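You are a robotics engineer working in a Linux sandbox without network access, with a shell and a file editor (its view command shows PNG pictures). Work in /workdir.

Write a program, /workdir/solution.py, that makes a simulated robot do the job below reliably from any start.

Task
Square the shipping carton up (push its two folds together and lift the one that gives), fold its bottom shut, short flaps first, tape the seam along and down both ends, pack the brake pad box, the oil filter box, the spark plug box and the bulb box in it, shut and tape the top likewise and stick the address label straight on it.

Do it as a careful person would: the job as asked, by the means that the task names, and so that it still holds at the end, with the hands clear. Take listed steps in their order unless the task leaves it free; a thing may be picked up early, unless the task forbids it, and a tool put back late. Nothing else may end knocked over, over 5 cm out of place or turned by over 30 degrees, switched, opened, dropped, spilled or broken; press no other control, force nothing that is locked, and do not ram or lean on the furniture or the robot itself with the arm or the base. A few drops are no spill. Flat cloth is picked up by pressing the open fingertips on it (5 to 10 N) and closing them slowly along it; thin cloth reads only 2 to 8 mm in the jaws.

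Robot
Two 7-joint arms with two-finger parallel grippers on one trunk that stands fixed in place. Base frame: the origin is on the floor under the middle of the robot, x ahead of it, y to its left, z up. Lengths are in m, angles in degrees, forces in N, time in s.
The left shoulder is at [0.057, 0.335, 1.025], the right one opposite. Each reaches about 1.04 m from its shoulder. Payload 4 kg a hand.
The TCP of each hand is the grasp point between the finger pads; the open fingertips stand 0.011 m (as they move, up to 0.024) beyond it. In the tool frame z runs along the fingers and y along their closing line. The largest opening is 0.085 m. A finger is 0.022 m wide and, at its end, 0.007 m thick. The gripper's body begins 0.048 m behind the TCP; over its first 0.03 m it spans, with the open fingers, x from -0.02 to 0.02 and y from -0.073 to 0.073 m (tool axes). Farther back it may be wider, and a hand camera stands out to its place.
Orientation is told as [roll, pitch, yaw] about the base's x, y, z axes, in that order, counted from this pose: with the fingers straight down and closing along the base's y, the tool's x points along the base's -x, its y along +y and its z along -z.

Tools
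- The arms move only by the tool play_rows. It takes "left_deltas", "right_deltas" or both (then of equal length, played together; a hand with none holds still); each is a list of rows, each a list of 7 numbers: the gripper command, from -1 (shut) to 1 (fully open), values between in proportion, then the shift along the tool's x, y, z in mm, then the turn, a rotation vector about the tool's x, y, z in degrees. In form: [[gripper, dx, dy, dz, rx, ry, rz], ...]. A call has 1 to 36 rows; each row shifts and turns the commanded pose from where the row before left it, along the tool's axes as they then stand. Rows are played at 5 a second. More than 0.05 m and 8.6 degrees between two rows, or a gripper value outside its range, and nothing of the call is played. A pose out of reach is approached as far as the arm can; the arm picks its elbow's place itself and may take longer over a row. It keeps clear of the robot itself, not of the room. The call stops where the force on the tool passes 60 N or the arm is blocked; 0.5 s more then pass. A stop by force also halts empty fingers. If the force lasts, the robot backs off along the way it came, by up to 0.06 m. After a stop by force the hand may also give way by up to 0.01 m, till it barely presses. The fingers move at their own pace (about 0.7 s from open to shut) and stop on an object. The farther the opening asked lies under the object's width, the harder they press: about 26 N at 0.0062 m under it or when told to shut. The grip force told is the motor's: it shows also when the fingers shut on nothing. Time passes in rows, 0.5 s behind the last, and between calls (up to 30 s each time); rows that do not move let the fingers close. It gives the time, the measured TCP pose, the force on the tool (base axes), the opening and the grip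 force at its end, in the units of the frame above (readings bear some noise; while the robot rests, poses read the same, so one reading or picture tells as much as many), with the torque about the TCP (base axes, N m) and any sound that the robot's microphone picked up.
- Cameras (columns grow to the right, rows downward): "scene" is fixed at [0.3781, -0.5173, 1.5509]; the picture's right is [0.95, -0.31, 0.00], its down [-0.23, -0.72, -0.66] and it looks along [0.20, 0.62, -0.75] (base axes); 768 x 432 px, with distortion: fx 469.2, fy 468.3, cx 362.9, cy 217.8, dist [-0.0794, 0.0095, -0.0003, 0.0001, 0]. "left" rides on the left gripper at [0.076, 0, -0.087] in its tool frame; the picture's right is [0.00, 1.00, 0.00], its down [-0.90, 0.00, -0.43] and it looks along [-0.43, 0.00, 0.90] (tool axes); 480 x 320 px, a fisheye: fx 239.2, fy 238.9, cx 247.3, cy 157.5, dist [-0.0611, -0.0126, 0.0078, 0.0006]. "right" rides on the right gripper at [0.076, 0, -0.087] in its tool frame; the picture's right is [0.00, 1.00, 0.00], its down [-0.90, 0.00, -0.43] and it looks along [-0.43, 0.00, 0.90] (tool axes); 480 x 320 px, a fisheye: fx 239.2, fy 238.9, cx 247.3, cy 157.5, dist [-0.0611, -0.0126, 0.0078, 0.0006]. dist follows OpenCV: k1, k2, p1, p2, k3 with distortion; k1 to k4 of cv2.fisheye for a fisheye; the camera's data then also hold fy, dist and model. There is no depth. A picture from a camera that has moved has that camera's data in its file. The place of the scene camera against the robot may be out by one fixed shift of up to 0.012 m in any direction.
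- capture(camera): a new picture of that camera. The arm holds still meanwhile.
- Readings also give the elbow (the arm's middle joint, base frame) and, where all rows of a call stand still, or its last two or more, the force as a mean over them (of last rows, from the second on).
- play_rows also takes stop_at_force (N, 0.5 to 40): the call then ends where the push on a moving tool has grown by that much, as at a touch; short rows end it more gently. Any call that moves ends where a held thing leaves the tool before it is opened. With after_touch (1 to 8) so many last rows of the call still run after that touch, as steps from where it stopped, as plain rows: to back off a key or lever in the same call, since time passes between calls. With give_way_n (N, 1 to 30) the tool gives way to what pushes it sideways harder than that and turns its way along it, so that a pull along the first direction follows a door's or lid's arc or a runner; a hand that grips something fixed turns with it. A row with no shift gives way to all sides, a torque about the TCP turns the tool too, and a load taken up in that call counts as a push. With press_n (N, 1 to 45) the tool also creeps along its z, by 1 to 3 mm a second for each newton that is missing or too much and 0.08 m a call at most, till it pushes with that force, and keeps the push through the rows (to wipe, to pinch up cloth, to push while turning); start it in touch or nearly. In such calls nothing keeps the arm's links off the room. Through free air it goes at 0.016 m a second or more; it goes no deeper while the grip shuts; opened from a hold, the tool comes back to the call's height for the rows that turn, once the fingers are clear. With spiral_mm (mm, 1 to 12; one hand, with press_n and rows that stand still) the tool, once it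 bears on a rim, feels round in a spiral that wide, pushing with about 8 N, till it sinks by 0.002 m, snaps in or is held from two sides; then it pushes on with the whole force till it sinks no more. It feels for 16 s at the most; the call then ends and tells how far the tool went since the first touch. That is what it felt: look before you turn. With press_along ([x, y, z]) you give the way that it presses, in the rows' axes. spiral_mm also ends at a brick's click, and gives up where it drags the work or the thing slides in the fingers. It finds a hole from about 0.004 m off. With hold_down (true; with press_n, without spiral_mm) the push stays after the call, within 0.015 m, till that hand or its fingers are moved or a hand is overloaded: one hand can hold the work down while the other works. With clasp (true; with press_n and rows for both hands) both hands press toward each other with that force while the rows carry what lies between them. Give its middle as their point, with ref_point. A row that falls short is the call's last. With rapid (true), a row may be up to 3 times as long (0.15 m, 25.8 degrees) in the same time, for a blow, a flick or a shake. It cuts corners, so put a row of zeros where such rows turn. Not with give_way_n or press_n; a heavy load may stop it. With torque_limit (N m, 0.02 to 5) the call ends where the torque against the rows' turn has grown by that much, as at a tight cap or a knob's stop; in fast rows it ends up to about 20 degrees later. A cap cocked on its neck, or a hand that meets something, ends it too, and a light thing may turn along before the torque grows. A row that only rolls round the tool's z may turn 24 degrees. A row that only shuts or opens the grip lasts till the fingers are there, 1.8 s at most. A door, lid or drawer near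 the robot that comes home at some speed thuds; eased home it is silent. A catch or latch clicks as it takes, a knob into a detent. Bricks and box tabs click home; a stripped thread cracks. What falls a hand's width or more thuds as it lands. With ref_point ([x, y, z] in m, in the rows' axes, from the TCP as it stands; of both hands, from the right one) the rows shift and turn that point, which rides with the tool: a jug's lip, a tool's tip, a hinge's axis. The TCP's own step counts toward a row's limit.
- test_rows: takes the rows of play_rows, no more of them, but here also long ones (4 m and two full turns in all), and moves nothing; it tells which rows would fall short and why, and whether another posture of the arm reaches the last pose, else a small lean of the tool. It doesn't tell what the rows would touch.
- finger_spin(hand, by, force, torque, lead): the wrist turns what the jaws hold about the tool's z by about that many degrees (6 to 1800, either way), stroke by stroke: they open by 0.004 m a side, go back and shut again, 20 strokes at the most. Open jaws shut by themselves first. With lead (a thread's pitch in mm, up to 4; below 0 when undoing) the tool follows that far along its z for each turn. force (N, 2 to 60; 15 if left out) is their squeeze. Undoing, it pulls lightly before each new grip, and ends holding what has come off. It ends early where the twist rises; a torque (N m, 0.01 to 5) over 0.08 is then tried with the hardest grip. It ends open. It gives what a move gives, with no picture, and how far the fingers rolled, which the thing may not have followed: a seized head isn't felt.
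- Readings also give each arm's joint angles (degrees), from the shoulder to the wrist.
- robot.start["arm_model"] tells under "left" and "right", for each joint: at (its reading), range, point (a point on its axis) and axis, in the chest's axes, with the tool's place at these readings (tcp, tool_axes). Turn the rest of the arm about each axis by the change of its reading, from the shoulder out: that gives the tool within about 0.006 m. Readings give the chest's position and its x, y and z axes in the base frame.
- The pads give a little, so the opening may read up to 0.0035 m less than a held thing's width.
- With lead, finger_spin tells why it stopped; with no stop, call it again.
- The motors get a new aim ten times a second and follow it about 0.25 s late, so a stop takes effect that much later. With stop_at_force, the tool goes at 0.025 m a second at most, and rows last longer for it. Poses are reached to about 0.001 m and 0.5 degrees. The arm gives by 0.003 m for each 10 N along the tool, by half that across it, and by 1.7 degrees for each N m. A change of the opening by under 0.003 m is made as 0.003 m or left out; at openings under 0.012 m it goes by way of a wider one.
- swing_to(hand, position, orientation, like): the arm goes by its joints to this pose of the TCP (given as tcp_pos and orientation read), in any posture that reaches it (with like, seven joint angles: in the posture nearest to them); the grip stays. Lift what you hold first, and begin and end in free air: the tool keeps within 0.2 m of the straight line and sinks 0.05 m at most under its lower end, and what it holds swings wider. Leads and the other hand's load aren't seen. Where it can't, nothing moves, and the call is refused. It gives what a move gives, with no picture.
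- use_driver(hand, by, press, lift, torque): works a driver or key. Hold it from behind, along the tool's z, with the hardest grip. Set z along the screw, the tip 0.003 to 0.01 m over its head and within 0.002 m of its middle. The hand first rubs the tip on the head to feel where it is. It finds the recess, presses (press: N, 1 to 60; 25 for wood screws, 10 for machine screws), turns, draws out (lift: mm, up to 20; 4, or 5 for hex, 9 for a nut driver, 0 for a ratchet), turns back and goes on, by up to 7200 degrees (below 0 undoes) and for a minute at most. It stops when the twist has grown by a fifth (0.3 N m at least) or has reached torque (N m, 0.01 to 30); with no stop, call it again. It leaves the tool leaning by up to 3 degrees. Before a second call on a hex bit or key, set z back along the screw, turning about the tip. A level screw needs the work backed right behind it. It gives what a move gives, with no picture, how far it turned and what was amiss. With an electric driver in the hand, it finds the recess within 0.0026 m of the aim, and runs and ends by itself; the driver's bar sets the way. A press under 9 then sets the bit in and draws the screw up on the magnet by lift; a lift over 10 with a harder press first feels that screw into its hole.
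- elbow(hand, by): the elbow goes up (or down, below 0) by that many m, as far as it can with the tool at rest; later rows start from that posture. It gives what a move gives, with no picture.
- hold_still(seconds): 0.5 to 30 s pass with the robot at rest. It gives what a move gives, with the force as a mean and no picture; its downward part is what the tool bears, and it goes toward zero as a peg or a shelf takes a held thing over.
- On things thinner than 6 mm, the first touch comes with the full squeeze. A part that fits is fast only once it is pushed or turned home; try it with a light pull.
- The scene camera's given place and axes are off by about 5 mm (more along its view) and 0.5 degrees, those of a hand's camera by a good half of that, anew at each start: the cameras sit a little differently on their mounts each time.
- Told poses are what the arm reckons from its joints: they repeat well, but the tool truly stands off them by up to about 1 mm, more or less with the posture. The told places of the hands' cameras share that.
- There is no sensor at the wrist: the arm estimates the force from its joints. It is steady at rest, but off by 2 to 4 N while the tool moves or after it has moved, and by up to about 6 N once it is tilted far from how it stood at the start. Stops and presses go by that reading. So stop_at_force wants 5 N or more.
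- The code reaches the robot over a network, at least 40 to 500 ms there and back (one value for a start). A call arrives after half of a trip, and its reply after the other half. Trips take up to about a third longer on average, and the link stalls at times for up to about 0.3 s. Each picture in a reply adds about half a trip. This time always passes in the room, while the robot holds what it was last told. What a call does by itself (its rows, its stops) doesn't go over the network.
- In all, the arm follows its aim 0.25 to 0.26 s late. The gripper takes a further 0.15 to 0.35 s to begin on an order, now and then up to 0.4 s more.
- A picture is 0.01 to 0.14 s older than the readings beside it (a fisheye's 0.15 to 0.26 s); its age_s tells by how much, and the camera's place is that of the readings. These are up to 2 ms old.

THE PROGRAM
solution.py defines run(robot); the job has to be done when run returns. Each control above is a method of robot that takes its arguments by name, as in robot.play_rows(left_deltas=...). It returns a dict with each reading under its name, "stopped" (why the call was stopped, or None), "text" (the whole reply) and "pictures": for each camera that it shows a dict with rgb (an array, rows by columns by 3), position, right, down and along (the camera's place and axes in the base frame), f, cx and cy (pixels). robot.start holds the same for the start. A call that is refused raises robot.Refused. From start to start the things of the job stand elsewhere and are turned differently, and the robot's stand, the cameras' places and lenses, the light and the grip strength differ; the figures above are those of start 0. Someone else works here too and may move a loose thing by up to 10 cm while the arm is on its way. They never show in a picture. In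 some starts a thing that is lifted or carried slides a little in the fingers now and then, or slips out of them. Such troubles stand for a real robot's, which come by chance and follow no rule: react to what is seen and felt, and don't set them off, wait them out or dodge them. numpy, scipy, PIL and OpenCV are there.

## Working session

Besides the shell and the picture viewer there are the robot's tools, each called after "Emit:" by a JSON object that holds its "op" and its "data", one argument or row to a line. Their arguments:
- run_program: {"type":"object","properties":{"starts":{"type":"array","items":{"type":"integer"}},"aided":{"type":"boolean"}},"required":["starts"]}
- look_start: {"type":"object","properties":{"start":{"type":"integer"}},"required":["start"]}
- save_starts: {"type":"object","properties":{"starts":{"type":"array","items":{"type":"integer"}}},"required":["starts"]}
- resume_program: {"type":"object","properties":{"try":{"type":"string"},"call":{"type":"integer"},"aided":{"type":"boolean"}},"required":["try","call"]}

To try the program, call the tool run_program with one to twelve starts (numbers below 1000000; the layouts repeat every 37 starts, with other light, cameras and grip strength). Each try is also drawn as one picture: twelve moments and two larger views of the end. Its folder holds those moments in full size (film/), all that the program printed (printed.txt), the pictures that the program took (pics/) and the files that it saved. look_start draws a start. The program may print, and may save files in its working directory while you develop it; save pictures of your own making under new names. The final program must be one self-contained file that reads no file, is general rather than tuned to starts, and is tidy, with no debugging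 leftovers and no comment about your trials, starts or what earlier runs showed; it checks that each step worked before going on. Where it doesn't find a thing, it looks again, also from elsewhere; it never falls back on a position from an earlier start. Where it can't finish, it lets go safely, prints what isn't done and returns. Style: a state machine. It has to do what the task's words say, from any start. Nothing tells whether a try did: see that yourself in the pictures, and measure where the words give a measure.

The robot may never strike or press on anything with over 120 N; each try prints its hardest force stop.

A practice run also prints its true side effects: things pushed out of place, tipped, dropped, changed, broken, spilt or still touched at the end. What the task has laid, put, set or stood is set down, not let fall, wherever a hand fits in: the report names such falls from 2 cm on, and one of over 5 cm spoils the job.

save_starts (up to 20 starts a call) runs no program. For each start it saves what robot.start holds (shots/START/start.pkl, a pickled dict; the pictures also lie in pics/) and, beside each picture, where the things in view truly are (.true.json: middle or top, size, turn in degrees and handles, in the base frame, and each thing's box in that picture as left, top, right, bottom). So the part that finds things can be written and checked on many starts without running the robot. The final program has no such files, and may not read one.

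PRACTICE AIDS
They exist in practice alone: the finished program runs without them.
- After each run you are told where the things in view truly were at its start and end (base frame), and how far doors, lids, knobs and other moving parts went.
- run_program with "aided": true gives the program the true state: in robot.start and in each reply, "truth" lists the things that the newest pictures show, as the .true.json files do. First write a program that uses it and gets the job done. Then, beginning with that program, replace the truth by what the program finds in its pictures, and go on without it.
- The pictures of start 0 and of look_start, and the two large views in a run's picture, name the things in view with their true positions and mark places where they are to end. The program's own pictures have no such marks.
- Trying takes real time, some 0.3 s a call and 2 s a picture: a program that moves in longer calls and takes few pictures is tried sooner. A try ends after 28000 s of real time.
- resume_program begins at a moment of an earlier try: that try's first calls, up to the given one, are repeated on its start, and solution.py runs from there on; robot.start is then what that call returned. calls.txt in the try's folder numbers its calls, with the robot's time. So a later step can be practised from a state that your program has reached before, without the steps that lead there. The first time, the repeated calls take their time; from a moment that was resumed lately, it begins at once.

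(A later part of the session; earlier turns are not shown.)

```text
truly, parts that move: shipping carton back bottom flap turns from 90 (shut) to 0 (open) degrees: 0 at the start, 0 to 90.3 on the way, 90 at the end; shipping carton right bottom flap turns from 90 (shut) to 0 (open) degrees: -0 at the start, -0 to 93 on the way, 89.7 at the end; shipping carton front bottom flap turns from 90 (shut) to 0 (open) degrees: 0 at the start, 0 to 90.3 on the way, 90 at the end; shipping carton left bottom flap turns from 90 (shut) to 0 (open) degrees: 0 at the start, 0 to 104.5 on the way, 89.7 at the end; shipping carton back wall turns from 90 (shut) to 0 (open) degrees: 178 at the start, 47.2 to 178 on the way, 90 at the end; shipping carton right wall turns from 90 (shut) to 0 (open) degrees: 2 at the start, 2 to 132.8 on the way, 90 at the end; shipping carton left wall turns from 90 (shut) to 0 (open) degrees: 2 at the start, 2 to 132.8 on the way, 90 at the end; shipping carton back top flap turns from 90 (shut) to 0 (open) degrees: 0 at the start, -1.5 to 90.3 on the way, 90.2 at the end

start 152: the program ran to its end; ended at 895 s after 417 calls; force stops 0; side effects: none; picture: runs/079_start152/film.png
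truly, at the start (base frame, m): brake pad box middle [0.567, 0.215, 0.755], turned -112.0 degrees; shipping carton inside top [0.622, 0.01, 0.818], turned -90.0 degrees; oil filter box middle [0.578, 0.342, 0.764], turned -110.0 degrees; spark plug box middle [0.677, 0.233, 0.753], turned 41.0 degrees; bulb box middle [0.663, 0.345, 0.759], turned -76.0 degrees; address label middle [0.829, 0.204, 0.815], turned -68.0 degrees; shipping carton back bottom flap middle [0.578, -0.14, 0.751], turned to 0.0 degrees (shut 90.0, open 0.0); shipping carton right bottom flap middle [0.582, -0.175, 0.744], turned to -0.0 degrees (shut 90.0, open 0.0); shipping carton front bottom flap middle [0.578, 0.01, 0.742], turned to 0.0 degrees (shut 90.0, open 0.0); shipping carton left bottom flap middle [0.582, 0.045, 0.748], turned to 0.0 degrees (shut 90.0, open 0.0); shipping carton back wall middle [0.664, -0.14, 0.751], turned to 178.0 degrees (shut 90.0, open 0.0); shipping carton right wall middle [0.664, -0.175, 0.744], turned to 2.0 degrees (shut 90.0, open 0.0); shipping carton left wall middle [0.665, 0.045, 0.748], turned to 2.0 degrees (shut 90.0, open 0.0); shipping carton back top flap middle [0.751, -0.14, 0.751], turned to 0.0 degrees (shut 90.0, open 0.0); shipping carton right top flap middle [0.747, -0.175, 0.744], turned to -0.0 degrees (shut 90.0, open 0.0); shipping carton front top flap middle [0.751, 0.01, 0.742], turned to 0.0 degrees (shut 90.0, open 0.0)
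truly, at the end (base frame, m): shipping carton middle [0.673, -0.092, 0.79], turned -90.0 degrees; address label middle [0.635, -0.095, 0.84], turned 179.0 degrees; shipping carton front top flap middle [0.634, -0.091, 0.838], turned to 90.3 degrees (shut 90.0, open 0.0); shipping carton back top flap middle [0.557, -0.091, 0.838], turned to 90.2 degrees (shut 90.0, open 0.0); shipping carton right top flap middle [0.595, -0.165, 0.834], turned to 90.0 degrees (shut 90.0, open 0.0); shipping carton left top flap middle [0.596, -0.018, 0.834], turned to 90.0 degrees (shut 90.0, open 0.0); shipping carton back wall middle [0.519, -0.091, 0.79], turned to 90.2 degrees (shut 90.0, open 0.0); shipping carton right wall middle [0.595, -0.203, 0.79], turned to 89.8 degrees (shut 90.0, open 0.0); shipping carton left wall middle [0.596, 0.02, 0.79], turned to 89.8 degrees (shut 90.0, open 0.0); red tape gun middle [0.747, -0.38, 0.769], turned 20.0 degrees; label feeder middle [0.82, 0.2, 0.777], turned -70.0 degrees; green work shorts middle [1.001, -0.116, 0.77], its own corners (two of the hem, then the upper outer ends) [[0.952, -0.107, 0.741], [0.956, -0.218, 0.741], [1.074, -0.239, 0.744], [1.098, -0.098, 0.743]], the middle of its top edge [1.024, -0.196, 0.741], 19% lying open
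truly, parts that move: shipping carton back bottom flap turns from 90 (shut) to 0 (open) degrees: 0 at the start, 0 to 90.3 on the way, 90 at the end; shipping carton right bottom flap turns from 90 (shut) to 0 (open) degrees: -0 at the start, -0 to 94.2 on the way, 89.7 at the end; shipping carton front bottom flap turns from 90 (shut) to 0 (open) degrees: 0 at the start, 0 to 90.3 on the way, 90 at the end; shipping carton left bottom flap turns from 90 (shut) to 0 (open) degrees: 0 at the start, 0 to 104.3 on the way, 89.7 at the end; shipping carton back wall turns from 90 (shut) to 0 (open) degrees: 178 at the start, 46.9 to 178 on the way, 90.2 at the end; shipping carton right wall turns from 90 (shut) to 0 (open) degrees: 2 at the start, 2 to 133.1 on the way, 89.8 at the end; shipping carton left wall turns from 90 (shut) to 0 (open) degrees: 2 at the start, 2 to 133.1 on the way, 89.8 at the end; shipping carton back top flap turns from 90 (shut) to 0 (open) degrees: 0 at the start, -1.5 to 90.3 on the way, 90.2 at the end

start 153: the program ran to its end; ended at 858 s after 417 calls; force stops 0; side effects: none; picture: runs/079_start153/film.png
truly, at the start (base frame, m): brake pad box middle [0.491, 0.229, 0.755], turned 143.0 degrees; shipping carton inside top [0.572, 0.01, 0.818], turned -90.0 degrees; oil filter box middle [0.52, 0.335, 0.764], turned -102.0 degrees; spark plug box middle [0.605, 0.215, 0.753], turned -90.0 degrees; bulb box middle [0.61, 0.335, 0.759], turned -81.0 degrees; address label middle [0.762, 0.255, 0.815], turned -90.0 degrees; shipping carton back bottom flap middle [0.528, -0.14, 0.751], turned to 0.0 degrees (shut 90.0, open 0.0); shipping carton front bottom flap middle [0.528, 0.01, 0.742], turned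 to 0.0 degrees (shut 90.0, open 0.0); shipping carton left bottom flap middle [0.532, 0.045, 0.748], turned to 0.0 degrees (shut 90.0, open 0.0); shipping carton back wall middle [0.615, -0.14, 0.751], turned to 178.0 degrees (shut 90.0, open 0.0); shipping carton left wall middle [0.615, 0.045, 0.748], turned to 2.0 degrees (shut 90.0, open 0.0); label feeder middle [0.765, 0.255, 0.777], turned -90.0 degrees
truly, at the end (base frame, m): shipping carton middle [0.615, -0.08, 0.79], turned -91.0 degrees; address label middle [0.58, -0.083, 0.84], turned 180.0 degrees; shipping carton front top flap middle [0.577, -0.08, 0.838], turned to 90.3 degrees (shut 90.0, open 0.0); shipping carton back top flap middle [0.5, -0.079, 0.838], turned to 90.2 degrees (shut 90.0, open 0.0); shipping carton right top flap middle [0.538, -0.153, 0.834], turned to 90.0 degrees (shut 90.0, open 0.0); shipping carton left top flap middle [0.54, -0.006, 0.834], turned to 90.0 degrees (shut 90.0, open 0.0); shipping carton back wall middle [0.462, -0.079, 0.79], turned to 90.3 degrees (shut 90.0, open 0.0); shipping carton right wall middle [0.537, -0.191, 0.79], turned to 89.7 degrees (shut 90.0, open 0.0); shipping carton left wall middle [0.54, 0.032, 0.79], turned to 89.7 degrees (shut 90.0, open 0.0); red tape gun middle [0.643, -0.393, 0.769], turned 0.0 degrees; label feeder middle [0.751, 0.255, 0.777], turned -90.0 degrees
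truly, parts that move: shipping carton back bottom flap turns from 90 (shut) to 0 (open) degrees: 0 at the start, 0 to 90.3 on the way, 90 at the end; shipping carton front bottom flap turns from 90 (shut) to 0 (open) degrees: 0 at the start, 0 to 90.3 on the way, 90 at the end; shipping carton left bottom flap turns from 90 (shut) to 0 (open) degrees: 0 at the start, 0 to 104 on the way, 89.7 at the end; shipping carton back wall turns from 90 (shut) to 0 (open) degrees: 178 at the start, 46.8 to 178 on the way, 90.3 at the end; shipping carton left wall turns from 90 (shut) to 0 (open) degrees: 2 at the start, 2 to 133.2 on the way, 89.7 at the end; shipping carton left top flap turns from 90 (shut) to 0 (open) degrees: 0 at the start, 0 to 108.9 on the way, 90 at the end; shipping carton front top flap turns from 90 (shut) to 0 (open) degrees: 0 at the start, -1.1 to 90.4 on the way, 90.3 at the end; shipping carton back top flap turns from 90 (shut) to 0 (open) degrees: 0 at the start, -1.5 to 90.3 on the way, 90.2 at the end

start 154: the program ran to its end; ended at 1000 s after 426 calls; force stops 0; side effects: none; picture: runs/079_start154/film.png
truly, at the start (base frame, m): brake pad box middle [0.495, 0.269, 0.755], turned 7.0 degrees; shipping carton inside top [0.555, 0.061, 0.818], turned -90.0 degrees; oil filter box middle [0.523, 0.387, 0.764], turned -113.0 degrees; spark plug box middle [0.61, 0.231, 0.753], turned 174.0 degrees; bulb box middle [0.607, 0.373, 0.759], turned -66.0 degrees; address label middle [0.779, 0.275, 0.815], turned -90.0 degrees; shipping carton back bottom flap middle [0.511, -0.089, 0.751], turned to 0.0 degrees (shut 90.0, open 0.0); shipping carton back wall middle [0.597, -0.089, 0.751], turned to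 178.0 degrees (shut 90.0, open 0.0); shipping carton front bottom flap middle [0.511, 0.061, 0.742], turned to 0.0 degrees (shut 90.0, open 0.0); shipping carton left bottom flap middle [0.515, 0.096, 0.748], turned to 0.0 degrees (shut 90.0, open 0.0); shipping carton back top flap middle [0.684, -0.089, 0.751], turned to 0.0 degrees (shut 90.0, open 0.0); shipping carton left wall middle [0.597, 0.096, 0.748], turned to 2.0 degrees (shut 90.0, open 0.0); shipping carton front top flap middle [0.684, 0.061, 0.742], turned to 0.0 degrees (shut 90.0, open 0.0); shipping carton left top flap middle [0.68, 0.096, 0.748], turned to 0.0 degrees (shut 90.0, open 0.0)
truly, at the end (base frame, m): shipping carton middle [0.618, -0.051, 0.79], turned -90.0 degrees; address label middle [0.58, -0.054, 0.84], turned 178.0 degrees; shipping carton front top flap middle [0.58, -0.051, 0.838], turned to 90.3 degrees (shut 90.0, open 0.0); shipping carton back top flap middle [0.503, -0.051, 0.838], turned to 90.2 degrees (shut 90.0, open 0.0); shipping carton left top flap middle [0.542, 0.023, 0.834], turned to 90.0 degrees (shut 90.0, open 0.0); shipping carton right top flap middle [0.541, -0.125, 0.834], turned to 90.0 degrees (shut 90.0, open 0.0); shipping carton back wall middle [0.465, -0.051, 0.79], turned to 90.2 degrees (shut 90.0, open 0.0); shipping carton left wall middle [0.542, 0.061, 0.79], turned to 89.8 degrees (shut 90.0, open 0.0); shipping carton right wall middle [0.541, -0.163, 0.79], turned to 89.8 degrees (shut 90.0, open 0.0); red tape gun middle [0.687, -0.392, 0.769], turned 25.0 degrees; label feeder middle [0.768, 0.275, 0.777], turned -91.0 degrees; green work shorts middle [0.951, -0.066, 0.77], its own corners (two of the hem, then the upper outer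 ends) [[0.902, -0.057, 0.741], [0.906, -0.168, 0.741], [1.024, -0.189, 0.744], [1.048, -0.048, 0.743]], the middle of its top edge [0.974, -0.146, 0.741], 19% lying open
truly, parts that move: shipping carton back bottom flap turns from 90 (shut) to 0 (open) degrees: 0 at the start, 0 to 90.3 on the way, 90 at the end; shipping carton back wall turns from 90 (shut) to 0 (open) degrees: 178 at the start, 47 to 178 on the way, 90.2 at the end; shipping carton front bottom flap turns from 90 (shut) to 0 (open) degrees: 0 at the start, 0 to 90.3 on the way, 90 at the end; shipping carton left bottom flap turns from 90 (shut) to 0 (open) degrees: 0 at the start, 0 to 104.6 on the way, 89.7 at the end; shipping carton back top flap turns from 90 (shut) to 0 (open) degrees: 0 at the start, -1.5 to 90.3 on the way, 90.2 at the end; shipping carton left wall turns from 90 (shut) to 0 (open) degrees: 2 at the start, 2 to 133 on the way, 89.8 at the end; shipping carton front top flap turns from 90 (shut) to 0 (open) degrees: 0 at the start, -1 to 90.3 on the way, 90.3 at the end; shipping carton left top flap turns from 90 (shut) to 0 (open) degrees: 0 at the start, 0 to 108.1 on the way, 90 at the end

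start 155: the program ran to its end; ended at 1061 s after 599 calls; force stops 0; side effects: none; picture: runs/079_start155/film.png
truly, at the start (base frame, m): brake pad box middle [0.553, 0.185, 0.755], turned 86.0 degrees; shipping carton inside top [0.622, 0.01, 0.818], turned -90.0 degrees; oil filter box middle [0.562, 0.354, 0.764], turned -84.0 degrees; spark plug box middle [0.639, 0.206, 0.753], turned -81.0 degrees; bulb box middle [0.649, 0.337, 0.759], turned -99.0 degrees; address label middle [0.826, 0.213, 0.815], turned -68.0 degrees; shipping carton back bottom flap middle [0.578, -0.14, 0.751], turned to 0.0 degrees (shut 90.0, open 0.0); shipping carton right bottom flap middle [0.582, -0.175, 0.744], turned to -0.0 degrees (shut 90.0, open 0.0); shipping carton front bottom flap middle [0.578, 0.01, 0.742], turned to 0.0 degrees (shut 90.0, open 0.0); shipping carton left bottom flap middle [0.582, 0.045, 0.748], turned to 0.0 degrees (shut 90.0, open 0.0); shipping carton back wall middle [0.664, -0.14, 0.751], turned to 178.0 degrees (shut 90.0, open 0.0); shipping carton right wall middle [0.664, -0.175, 0.744], turned to 2.0 degrees (shut 90.0, open 0.0)
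truly, at the end (base frame, m): shipping carton middle [0.632, -0.031, 0.79], turned -90.0 degrees; brake pad box middle [0.582, 0.028, 0.762], turned -90.0 degrees; oil filter box middle [0.567, 0.146, 0.764], turned -33.0 degrees; spark plug box middle [0.639, 0.206, 0.753], turned -81.0 degrees; bulb box middle [0.649, 0.337, 0.759], turned -99.0 degrees; address label middle [0.826, 0.213, 0.815], turned -68.0 degrees; shipping carton right top flap middle [0.555, -0.143, 0.872], turned to 0.0 degrees (shut 90.0, open 0.0); shipping carton left top flap middle [0.554, 0.08, 0.872], turned to -0.0 degrees (shut 90.0, open 0.0); shipping carton right wall middle [0.555, -0.144, 0.79], turned to 89.8 degrees (shut 90.0, open 0.0); shipping carton back top flap middle [0.479, -0.032, 0.876], turned to 1.2 degrees (shut 90.0, open 0.0); shipping carton left wall middle [0.554, 0.08, 0.79], turned to 89.8 degrees (shut 90.0, open 0.0); shipping carton front top flap middle [0.631, -0.031, 0.876], turned to 0.0 degrees (shut 90.0, open 0.0); shipping carton right bottom flap middle [0.555, -0.105, 0.746], turned to 89.9 degrees (shut 90.0, open 0.0); red tape gun middle [0.705, -0.392, 0.769], turned 20.0 degrees; shipping carton back wall middle [0.478, -0.032, 0.79], turned to 90.2 degrees (shut 90.0, open 0.0); shipping carton left bottom flap middle [0.555, 0.042, 0.746], turned to 89.9 degrees (shut 90.0, open 0.0)
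truly, parts that move: shipping carton back bottom flap turns from 90 (shut) to 0 (open) degrees: 0 at the start, 0 to 90.3 on the way, 90.2 at the end; shipping carton right bottom flap turns from 90 (shut) to 0 (open) degrees: -0 at the start, -0 to 95.3 on the way, 89.9 at the end; shipping carton front bottom flap turns from 90 (shut) to 0 (open) degrees: 0 at the start, 0 to 90.3 on the way, 90.2 at the end; shipping carton left bottom flap turns from 90 (shut) to 0 (open) degrees: 0 at the start, 0 to 104.6 on the way, 89.9 at the end; shipping carton back wall turns from 90 (shut) to 0 (open) degrees: 178 at the start, 46.8 to 178 on the way, 90.2 at the end; shipping carton right wall turns from 90 (shut) to 0 (open) degrees: 2 at the start, 2 to 133.2 on the way, 89.8 at the end; shipping carton left wall turns from 90 (shut) to 0 (open) degrees: 2 at the start, 2 to 133.2 on the way, 89.8 at the end; shipping carton left top flap turns from 90 (shut) to 0 (open) degrees: 0 at the start, 0 to 0 on the way, -0 at the end
take_gun: the tape gun slipped out of the fingers
pack_box: the oil filter box slipped out of the fingers
take_box: the oil filter box is not to be seen
take_box: the oil filter box is not to be seen
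take_box: the oil filter box is not to be seen
take_box: the oil filter box is not to be seen
take_box: the oil filter box is not to be seen
take_box: the oil filter box is not to be seen
take_box: the oil filter box is not to be seen
take_box: the oil filter box is not to be seen
take_box: the oil filter box is not to be seen
take_box: the oil filter box is not to be seen
take_box: the oil filter box is not to be seen
Not done: the job from the step "take box" on.

start 156: the program ran to its end; ended at 934 s after 409 calls; force stops 0; side effects: none; picture: runs/079_start156/film.png
truly, at the start (base frame, m): shipping carton middle [0.624, 0.095, 0.742], turned -90.0 degrees; brake pad box middle [0.543, 0.268, 0.755], turned -85.0 degrees; shipping carton inside top [0.582, 0.096, 0.818], turned -90.0 degrees; oil filter box middle [0.585, 0.394, 0.764], turned -110.0 degrees; spark plug box middle [0.671, 0.281, 0.753], turned 4.0 degrees; bulb box middle [0.66, 0.372, 0.759], turned -81.0 degrees; address label middle [0.818, 0.257, 0.815], turned -80.0 degrees; shipping carton back bottom flap middle [0.537, -0.054, 0.751], turned to 0.0 degrees (shut 90.0, open 0.0); shipping carton left bottom flap middle [0.542, 0.131, 0.748], turned to 0.0 degrees (shut 90.0, open 0.0); shipping carton right bottom flap middle [0.541, -0.089, 0.744], turned to -0.0 degrees (shut 90.0, open 0.0); shipping carton front bottom flap middle [0.538, 0.096, 0.742], turned to 0.0 degrees (shut 90.0, open 0.0); shipping carton left wall middle [0.625, 0.13, 0.748], turned to 2.0 degrees (shut 90.0, open 0.0); shipping carton back wall middle [0.623, -0.055, 0.751], turned to 178.0 degrees (shut 90.0, open 0.0); shipping carton left top flap middle [0.707,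 0.13, 0.748], turned to 0.0 degrees (shut 90.0, open 0.0); label feeder middle [0.821, 0.258, 0.777], turned -80.0 degrees; shipping carton right wall middle [0.623, -0.09, 0.744], turned to 2.0 degrees (shut 90.0, open 0.0)
truly, at the end (base frame, m): shipping carton middle [0.67, -0.039, 0.79], turned -90.0 degrees; address label middle [0.634, -0.041, 0.84], turned 178.0 degrees; shipping carton front top flap middle [0.632, -0.039, 0.838], turned to 90.3 degrees (shut 90.0, open 0.0); shipping carton back top flap middle [0.554, -0.038, 0.838], turned to 90.2 degrees (shut 90.0, open 0.0); shipping carton right top flap middle [0.592, -0.112, 0.834], turned to 90.0 degrees (shut 90.0, open 0.0); shipping carton left top flap middle [0.593, 0.035, 0.834], turned to 90.0 degrees (shut 90.0, open 0.0); shipping carton back wall middle [0.516, -0.038, 0.79], turned to 90.2 degrees (shut 90.0, open 0.0); shipping carton right wall middle [0.592, -0.15, 0.79], turned to 89.8 degrees (shut 90.0, open 0.0); red tape gun middle [0.682, -0.322, 0.769], turned -4.0 degrees; label feeder middle [0.807, 0.256, 0.777], turned -80.0 degrees; green work shorts middle [1.001, -0.066, 0.77], its own corners (two of the hem, then the upper outer ends) [[0.952, -0.057, 0.741], [0.956, -0.168, 0.741], [1.074, -0.189, 0.744], [1.098, -0.048, 0.743]], the middle of its top edge [1.024, -0.146, 0.741], 19% lying open
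truly, parts that move: shipping carton back bottom flap turns from 90 (shut) to 0 (open) degrees: 0 at the start, 0 to 90.3 on the way, 90 at the end; shipping carton left bottom flap turns from 90 (shut) to 0 (open) degrees: 0 at the start, 0 to 105.8 on the way, 89.7 at the end; shipping carton right bottom flap turns from 90 (shut) to 0 (open) degrees: -0 at the start, -0 to 94.4 on the way, 89.7 at the end; shipping carton front bottom flap turns from 90 (shut) to 0 (open) degrees: 0 at the start, 0 to 90.3 on the way, 90 at the end; shipping carton left wall turns from 90 (shut) to 0 (open) degrees: 2 at the start, 2 to 132.9 on the way, 89.8 at the end; shipping carton back wall turns from 90 (shut) to 0 (open) degrees: 178 at the start, 47.1 to 178 on the way, 90.2 at the end; shipping carton left top flap turns from 90 (shut) to 0 (open) degrees: 0 at the start, 0 to 109.2 on the way, 90 at the end; shipping carton right wall turns from 90 (shut) to 0 (open) degrees: 2 at the start, 2 to 132.9 on the way, 89.8 at the end

start 157: the program ran to its end; ended at 895 s after 423 calls; force stops 0; side effects: none; picture: runs/079_start157/film.png
truly, at the start (base frame, m): brake pad box middle [0.507, 0.235, 0.755], turned -69.0 degrees; shipping carton inside top [0.544, 0.045, 0.818], turned -96.0 degrees; oil filter box middle [0.509, 0.357, 0.764], turned -127.0 degrees; spark plug box middle [0.609, 0.214, 0.753], turned 168.0 degrees; bulb box middle [0.606, 0.368, 0.759], turned -118.0 degrees; address label middle [0.778, 0.213, 0.815], turned -120.0 degrees; shipping carton back bottom flap middle [0.484, -0.099, 0.751], turned to 0.0 degrees (shut 90.0, open 0.0); shipping carton front bottom flap middle [0.5, 0.05, 0.742], turned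 to 0.0 degrees (shut 90.0, open 0.0); shipping carton left bottom flap middle [0.508, 0.085, 0.748], turned to 0.0 degrees (shut 90.0, open 0.0); shipping carton back wall middle [0.57, -0.108, 0.751], turned to 178.0 degrees (shut 90.0, open 0.0); shipping carton left wall middle [0.59, 0.076, 0.748], turned to 2.0 degrees (shut 90.0, open 0.0); shipping carton back top flap middle [0.656, -0.117, 0.751], turned to 0.0 degrees (shut 90.0, open 0.0); label feeder middle [0.781, 0.211, 0.777], turned -120.0 degrees; shipping carton front top flap middle [0.672, 0.032, 0.742], turned to 0.0 degrees (shut 90.0, open 0.0); shipping carton left top flap middle [0.672, 0.067, 0.748], turned to 0.0 degrees (shut 90.0, open 0.0)
truly, at the end (base frame, m): shipping carton middle [0.617, -0.086, 0.79], turned -90.0 degrees; address label middle [0.581, -0.087, 0.84], turned -179.0 degrees; shipping carton front top flap middle [0.579, -0.086, 0.838], turned to 90.3 degrees (shut 90.0, open 0.0); shipping carton back top flap middle [0.502, -0.086, 0.838], turned to 90.2 degrees (shut 90.0, open 0.0); shipping carton left top flap middle [0.541, -0.012, 0.834], turned to 90.0 degrees (shut 90.0, open 0.0); shipping carton right top flap middle [0.54, -0.159, 0.834], turned to 90.0 degrees (shut 90.0, open 0.0); shipping carton back wall middle [0.464, -0.085, 0.79], turned to 90.2 degrees (shut 90.0, open 0.0); shipping carton right wall middle [0.54, -0.198, 0.79], turned to 89.8 degrees (shut 90.0, open 0.0); red tape gun middle [0.67, -0.364, 0.769], turned -21.0 degrees; label feeder middle [0.768, 0.216, 0.777], turned -120.0 degrees
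truly, parts that move: shipping carton back bottom flap turns from 90 (shut) to 0 (open) degrees: 0 at the start, 0 to 90.3 on the way, 90 at the end; shipping carton front bottom flap turns from 90 (shut) to 0 (open) degrees: 0 at the start, 0 to 90.3 on the way, 90 at the end; shipping carton left bottom flap turns from 90 (shut) to 0 (open) degrees: 0 at the start, 0 to 104.9 on the way, 89.7 at the end; shipping carton back wall turns from 90 (shut) to 0 (open) degrees: 178 at the start, 46.9 to 178 on the way, 90.2 at the end; shipping carton left wall turns from 90 (shut) to 0 (open) degrees: 2 at the start, 2 to 133.1 on the way, 89.8 at the end; shipping carton back top flap turns from 90 (shut) to 0 (open) degrees: 0 at the start, -1.5 to 90.3 on the way, 90.2 at the end; shipping carton front top flap turns from 90 (shut) to 0 (open) degrees: 0 at the start, -0.4 to 90.3 on the way, 90.3 at the end; shipping carton left top flap turns from 90 (shut) to 0 (open) degrees: 0 at the start, 0 to 107.8 on the way, 90 at the end

start 158: the program ran to its end; ended at 967 s after 404 calls; force stops 0; side effects: none; picture: runs/079_start158/film.png
truly, at the start (base frame, m): brake pad box middle [0.515, 0.215, 0.755], turned -90.0 degrees; shipping carton inside top [0.572, 0.01, 0.818], turned -90.0 degrees; oil filter box middle [0.52, 0.335, 0.764], turned -102.0 degrees; spark plug box middle [0.605, 0.215, 0.753], turned -90.0 degrees; bulb box middle [0.61, 0.335, 0.759], turned -81.0 degrees; address label middle [0.762, 0.255, 0.815], turned -90.0 degrees; shipping carton back bottom flap middle [0.528, -0.14, 0.751], turned to 0.0 degrees (shut 90.0, open 0.0); shipping carton front bottom flap middle [0.528, 0.01, 0.742], turned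 to 0.0 degrees (shut 90.0, open 0.0); shipping carton left bottom flap middle [0.532, 0.045, 0.748], turned to 0.0 degrees (shut 90.0, open 0.0); shipping carton right bottom flap middle [0.532, -0.175, 0.744], turned to -0.0 degrees (shut 90.0, open 0.0); shipping carton back wall middle [0.614, -0.14, 0.751], turned to 178.0 degrees (shut 90.0, open 0.0); shipping carton left wall middle [0.615, 0.045, 0.748], turned to 2.0 degrees (shut 90.0, open 0.0); shipping carton right wall middle [0.614, -0.175, 0.744], turned to 2.0 degrees (shut 90.0, open 0.0); label feeder middle [0.765, 0.255, 0.777], turned -90.0 degrees; shipping carton back top flap middle [0.701, -0.14, 0.751], turned to 0.0 degrees (shut 90.0, open 0.0); shipping carton front top flap middle [0.701, 0.01, 0.742], turned to 0.0 degrees (shut 90.0, open 0.0)
truly, at the end (base frame, m): shipping carton middle [0.618, -0.081, 0.79], turned -90.0 degrees; address label middle [0.582, -0.083, 0.84], turned 179.0 degrees; shipping carton front top flap middle [0.58, -0.081, 0.838], turned to 90.3 degrees (shut 90.0, open 0.0); shipping carton back top flap middle [0.503, -0.081, 0.838], turned to 90.2 degrees (shut 90.0, open 0.0); shipping carton right top flap middle [0.541, -0.155, 0.834], turned to 90.0 degrees (shut 90.0, open 0.0); shipping carton left top flap middle [0.542, -0.007, 0.834], turned to 90.0 degrees (shut 90.0, open 0.0); shipping carton back wall middle [0.465, -0.081, 0.79], turned to 90.3 degrees (shut 90.0, open 0.0); shipping carton right wall middle [0.541, -0.193, 0.79], turned to 89.7 degrees (shut 90.0, open 0.0); shipping carton left wall middle [0.542, 0.031, 0.79], turned to 89.7 degrees (shut 90.0, open 0.0); red tape gun middle [0.643, -0.395, 0.769], turned 0.0 degrees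; label feeder middle [0.751, 0.255, 0.777], turned -90.0 degrees; green work shorts middle [0.951, -0.116, 0.77], its own corners (two of the hem, then the upper outer ends) [[0.902, -0.107, 0.741], [0.906, -0.218, 0.741], [1.024, -0.239, 0.744], [1.048, -0.098, 0.743]], the middle of its top edge [0.974, -0.196, 0.741], 19% lying open
truly, parts that move: shipping carton back bottom flap turns from 90 (shut) to 0 (open) degrees: 0 at the start, 0 to 90.3 on the way, 90 at the end; shipping carton front bottom flap turns from 90 (shut) to 0 (open) degrees: 0 at the start, 0 to 90.3 on the way, 90 at the end; shipping carton left bottom flap turns from 90 (shut) to 0 (open) degrees: 0 at the start, 0 to 104.3 on the way, 89.7 at the end; shipping carton right bottom flap turns from 90 (shut) to 0 (open) degrees: -0 at the start, -0 to 94.5 on the way, 89.7 at the end; shipping carton back wall turns from 90 (shut) to 0 (open) degrees: 178 at the start, 46.8 to 178 on the way, 90.3 at the end; shipping carton left wall turns from 90 (shut) to 0 (open) degrees: 2 at the start, 2 to 133.2 on the way, 89.7 at the end; shipping carton right wall turns from 90 (shut) to 0 (open) degrees: 2 at the start, 2 to 133.2 on the way, 89.7 at the end; shipping carton back top flap turns from 90 (shut) to 0 (open) degrees: 0 at the start, -0.6 to 90.3 on the way, 90.2 at the end

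start 159: the program ran to its end; ended at 962 s after 411 calls; force stops 0; side effects: none; picture: runs/079_start159/film.png
truly, at the start (base frame, m): brake pad box middle [0.56, 0.228, 0.755], turned -163.0 degrees; shipping carton inside top [0.577, -0.019, 0.818], turned -87.0 degrees; oil filter box middle [0.557, 0.315, 0.764], turned -97.0 degrees; spark plug box middle [0.669, 0.237, 0.753], turned -147.0 degrees; bulb box middle [0.635, 0.35, 0.759], turned -86.0 degrees; address label middle [0.827, 0.273, 0.815], turned -73.0 degrees; shipping carton back bottom flap middle [0.54, -0.171, 0.751], turned to 0.0 degrees (shut 90.0, open 0.0); shipping carton right bottom flap middle [0.546, -0.206, 0.744], turned to -0.0 degrees (shut 90.0, open 0.0); shipping carton back wall middle [0.626, -0.167, 0.751], turned to 178.0 degrees (shut 90.0, open 0.0); shipping carton right wall middle [0.628, -0.202, 0.744], turned to 2.0 degrees (shut 90.0, open 0.0); shipping carton front bottom flap middle [0.533, -0.021, 0.742], turned to 0.0 degrees (shut 90.0, open 0.0); shipping carton left bottom flap middle [0.535, 0.014, 0.748], turned to 0.0 degrees (shut 90.0, open 0.0); shipping carton back top flap middle [0.712, -0.163, 0.751], turned to 0.0 degrees (shut 90.0, open 0.0); shipping carton right top flap middle [0.71, -0.198, 0.744], turned to -0.0 degrees (shut 90.0, open 0.0); shipping carton left wall middle [0.617, 0.018, 0.748], turned to 2.0 degrees (shut 90.0, open 0.0); shipping carton front top flap middle [0.705, -0.013, 0.742], turned to 0.0 degrees (shut 90.0, open 0.0)
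truly, at the end (base frame, m): shipping carton middle [0.67, -0.062, 0.79], turned -90.0 degrees; address label middle [0.631, -0.063, 0.84], turned 179.0 degrees; shipping carton front top flap middle [0.632, -0.062, 0.838], turned to 90.3 degrees (shut 90.0, open 0.0); shipping carton back top flap middle [0.554, -0.061, 0.838], turned to 90.2 degrees (shut 90.0, open 0.0); shipping carton left top flap middle [0.593, 0.012, 0.834], turned to 90.0 degrees (shut 90.0, open 0.0); shipping carton right top flap middle [0.593, -0.135, 0.834], turned to 89.9 degrees (shut 90.0, open 0.0); shipping carton back wall middle [0.516, -0.061, 0.79], turned to 90.2 degrees (shut 90.0, open 0.0); shipping carton right wall middle [0.592, -0.173, 0.79], turned to 89.8 degrees (shut 90.0, open 0.0); red tape gun middle [0.671, -0.382, 0.769], turned 10.0 degrees; label feeder middle [0.816, 0.271, 0.777], turned -73.0 degrees
truly, parts that move: shipping carton back bottom flap turns from 90 (shut) to 0 (open) degrees: 0 at the start, 0 to 90.3 on the way, 90 at the end; shipping carton right bottom flap turns from 90 (shut) to 0 (open) degrees: -0 at the start, -0 to 94.2 on the way, 89.7 at the end; shipping carton back wall turns from 90 (shut) to 0 (open) degrees: 178 at the start, 47.1 to 178 on the way, 90.2 at the end; shipping carton right wall turns from 90 (shut) to 0 (open) degrees: 2 at the start, 2 to 132.9 on the way, 89.8 at the end; shipping carton front bottom flap turns from 90 (shut) to 0 (open) degrees: 0 at the start, 0 to 90.3 on the way, 90 at the end; shipping carton left bottom flap turns from 90 (shut) to 0 (open) degrees: 0 at the start, 0 to 104.9 on the way, 89.7 at the end; shipping carton back top flap turns from 90 (shut) to 0 (open) degrees: 0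 at the start, -0.3 to 90.3 on the way, 90.2 at the end; shipping carton right top flap turns from 90 (shut) to 0 (open) degrees: -0 at the start, -0 to 90 on the way, 89.9 at the end

start 160: the program ran to its end; ended at 1049 s after 424 calls; force stops 0; side effects: none; picture: runs/079_start160/film.png
truly, at the start (base frame, m): brake pad box middle [0.497, 0.236, 0.755], turned -85.0 degrees; shipping carton inside top [0.56, 0.037, 0.818], turned -88.0 degrees; oil filter box middle [0.518, 0.35, 0.764], turned -108.0 degrees; spark plug box middle [0.608, 0.227, 0.753], turned 110.0 degrees; bulb box middle [0.593, 0.374, 0.759], turned -87.0 degrees; address label middle [0.735, 0.224, 0.815], turned -81.0 degrees; shipping carton back bottom flap middle [0.522, -0.114, 0.751], turned to 0.0 degrees (shut 90.0, open 0.0); shipping carton left bottom flap middle [0.519, 0.071, 0.748], turned to 0.0 degrees (shut 90.0, open 0.0); shipping carton front bottom flap middle [0.516, 0.035, 0.742], turned to 0.0 degrees (shut 90.0, open 0.0); shipping carton right bottom flap middle [0.527, -0.149, 0.744], turned to -0.0 degrees (shut 90.0, open 0.0); label feeder middle [0.738, 0.225, 0.777], turned -81.0 degrees; shipping carton left wall middle [0.601, 0.074, 0.748], turned to 2.0 degrees (shut 90.0, open 0.0); shipping carton back wall middle [0.608, -0.111, 0.751], turned to 178.0 degrees (shut 90.0, open 0.0)
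truly, at the end (base frame, m): shipping carton middle [0.622, -0.058, 0.79], turned -90.0 degrees; address label middle [0.585, -0.059, 0.84], turned 179.0 degrees; shipping carton front top flap middle [0.584, -0.057, 0.838], turned to 90.3 degrees (shut 90.0, open 0.0); shipping carton back top flap middle [0.507, -0.057, 0.838], turned to 90.2 degrees (shut 90.0, open 0.0); shipping carton right top flap middle [0.545, -0.131, 0.834], turned to 90.0 degrees (shut 90.0, open 0.0); shipping carton left top flap middle [0.546, 0.017, 0.834], turned to 90.0 degrees (shut 90.0, open 0.0); shipping carton back wall middle [0.468, -0.057, 0.79], turned to 90.2 degrees (shut 90.0, open 0.0); shipping carton right wall middle [0.544, -0.169, 0.79], turned to 89.8 degrees (shut 90.0, open 0.0); red tape gun middle [0.688, -0.331, 0.769], turned -2.0 degrees; label feeder middle [0.723, 0.224, 0.777], turned -81.0 degrees; green work shorts middle [0.951, -0.116, 0.77], its own corners (two of the hem, then the upper outer ends) [[0.902, -0.107, 0.741], [0.906, -0.218, 0.741], [1.024, -0.239, 0.744], [1.048, -0.098, 0.743]], the middle of its top edge [0.974, -0.196, 0.741], 19% lying open
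truly, parts that move: shipping carton back bottom flap turns from 90 (shut) to 0 (open) degrees: 0 at the start, 0 to 90.3 on the way, 90 at the end; shipping carton left bottom flap turns from 90 (shut) to 0 (open) degrees: 0 at the start, 0 to 104.8 on the way, 89.7 at the end; shipping carton front bottom flap turns from 90 (shut) to 0 (open) degrees: 0 at the start, 0 to 90.3 on the way, 90 at the end; shipping carton right bottom flap turns from 90 (shut) to 0 (open) degrees: -0 at the start, -0 to 97.2 on the way, 89.7 at the end; shipping carton left wall turns from 90 (shut) to 0 (open) degrees: 2 at the start, 2 to 133.5 on the way, 89.8 at the end; shipping carton back wall turns from 90 (shut) to 0 (open) degrees: 178 at the start, 46.5 to 178 on the way, 90.2 at the end; shipping carton left top flap turns from 90 (shut) to 0 (open) degrees: 0 at the start, 0 to 108.1 on the way, 90 at the end; shipping carton front top flap turns from 90 (shut) to 0 (open) degrees: 0 at the start, -0.4 to 90.3 on the way, 90.3 at the end
```

```bash
cd /workdir && ls && ls runs | tail -30 && wc -l src/*.py solution.py && cat final.sh && cat chk.py
```

```text
chk.py
crop.py
d1.txt
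d2.txt
d3.txt
dev.py
dry.py
dryeyes.py
e1.py
ed.py
ends.py
exp
fin.py
final.sh
geo.py
gl.py
gl2.sh
gl3.py
gunlog.py
last.sh
layouts.json
lg.py
mk.py
mk.sh
mont.py
old
pics
rep.py
runs
shots
solution.py
src
start0
t.py
t1.py
t10.pkl
t10.py
t11.py
t12.py
t13.py
t14.py
t15.py
t16.py
t17.py
t18.py
t19.py
t2.py
t20.py
t21.pkl
t21.py
t22.py
t23.py
t24.py
t25.py
t26.py
t27.py
t28.py
t29.py
t3.py
t30.py
t31.py
t32.py
t33.py
t34.py
t35.py
t36.py
t37.py
t38.py
t39.py
t4.py
t40.py
t5.py
t6.py
t7.py
t8.py
t9.py
tbox.py
things.py
tl.py
v
x.py
x_drop.py
075_start133
075_start134
075_start135
076_start136
076_start137
076_start138
076_start139
076_start140
076_start141
076_start142
076_start143
076_start144
076_start145
076_start146
076_start147
078_start140
078_start142
078_start144
079_start149
079_start150
079_start151
079_start152
079_start153
079_start154
079_start155
079_start156
079_start157
079_start158
079_start159
079_start160
   143 src/arms.py
   171 src/base.py
   219 src/cam.py
    87 src/dbg.py
   108 src/eyes.py
   146 src/fits.py
    67 src/grips.py
   512 src/job.py
   111 src/kin.py
     1 src/model.py
   222 src/paths.py
    56 src/shapes.py
  1755 solution.py
  3598 total
cat src/base.py src/kin.py src/arms.py src/paths.py src/grips.py src/cam.py src/shapes.py src/fits.py src/eyes.py src/job.py > solution.py
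python3 -c "import solution" && awk 'length>120{print FNR": "length}' solution.py; wc solution.py; rm -rf __pycache__
# chk.py RUN... : for unaided tries, both ends of both seams, the contents and the label
from dev import *
ims=[]
for run in sys.argv[1:]:
    F=sorted(glob.glob('runs/%s/pics/*.png'%run)); J=[json.load(open(f.replace('.png','.json'))) for f in F]
    ends=[i for i,d in enumerate(J) if abs(abs(d['along'][1])-0.682)<0.02 and abs(d['along'][2]+0.731)<0.02 and min(abs(d['position'][2]-z) for z in (0.94,1.0143))<0.008]
    # the packed carton: the last picture that shows all four colours
    last=None
    for i in range(ends[-1],0,-1):
        if 'left' not in F[i]: continue
        v=View(pic(F[i]),View(pic([f for f in F if 'left' in f][0])).grey)
        if all(grow(v.coloured(c),-1)[60:260,140:360].sum()>40 for c in ('green','yellow')) and J[i]['position'][2]>1.1: last=i; break
    print(run,len(ends),[F[i][-13:] for i in ends],F[last][-13:])
    for i in ends[:2]+[last,last+1]+ends[-2:]+[len(F)-1]:
        im=pic(F[i])['rgb']; im=im[30:250,125:365] if i not in (last,last+1) else im[40:240,135:355]
        im=cv2.resize(im,(240,220)); cv2.putText(im,'%s %s'%(run[9:],F[i].split('/')[-1][:-4]),(3,12),0,0.45,(0,255,255)); ims.append(im)
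tile(ims,7)
```

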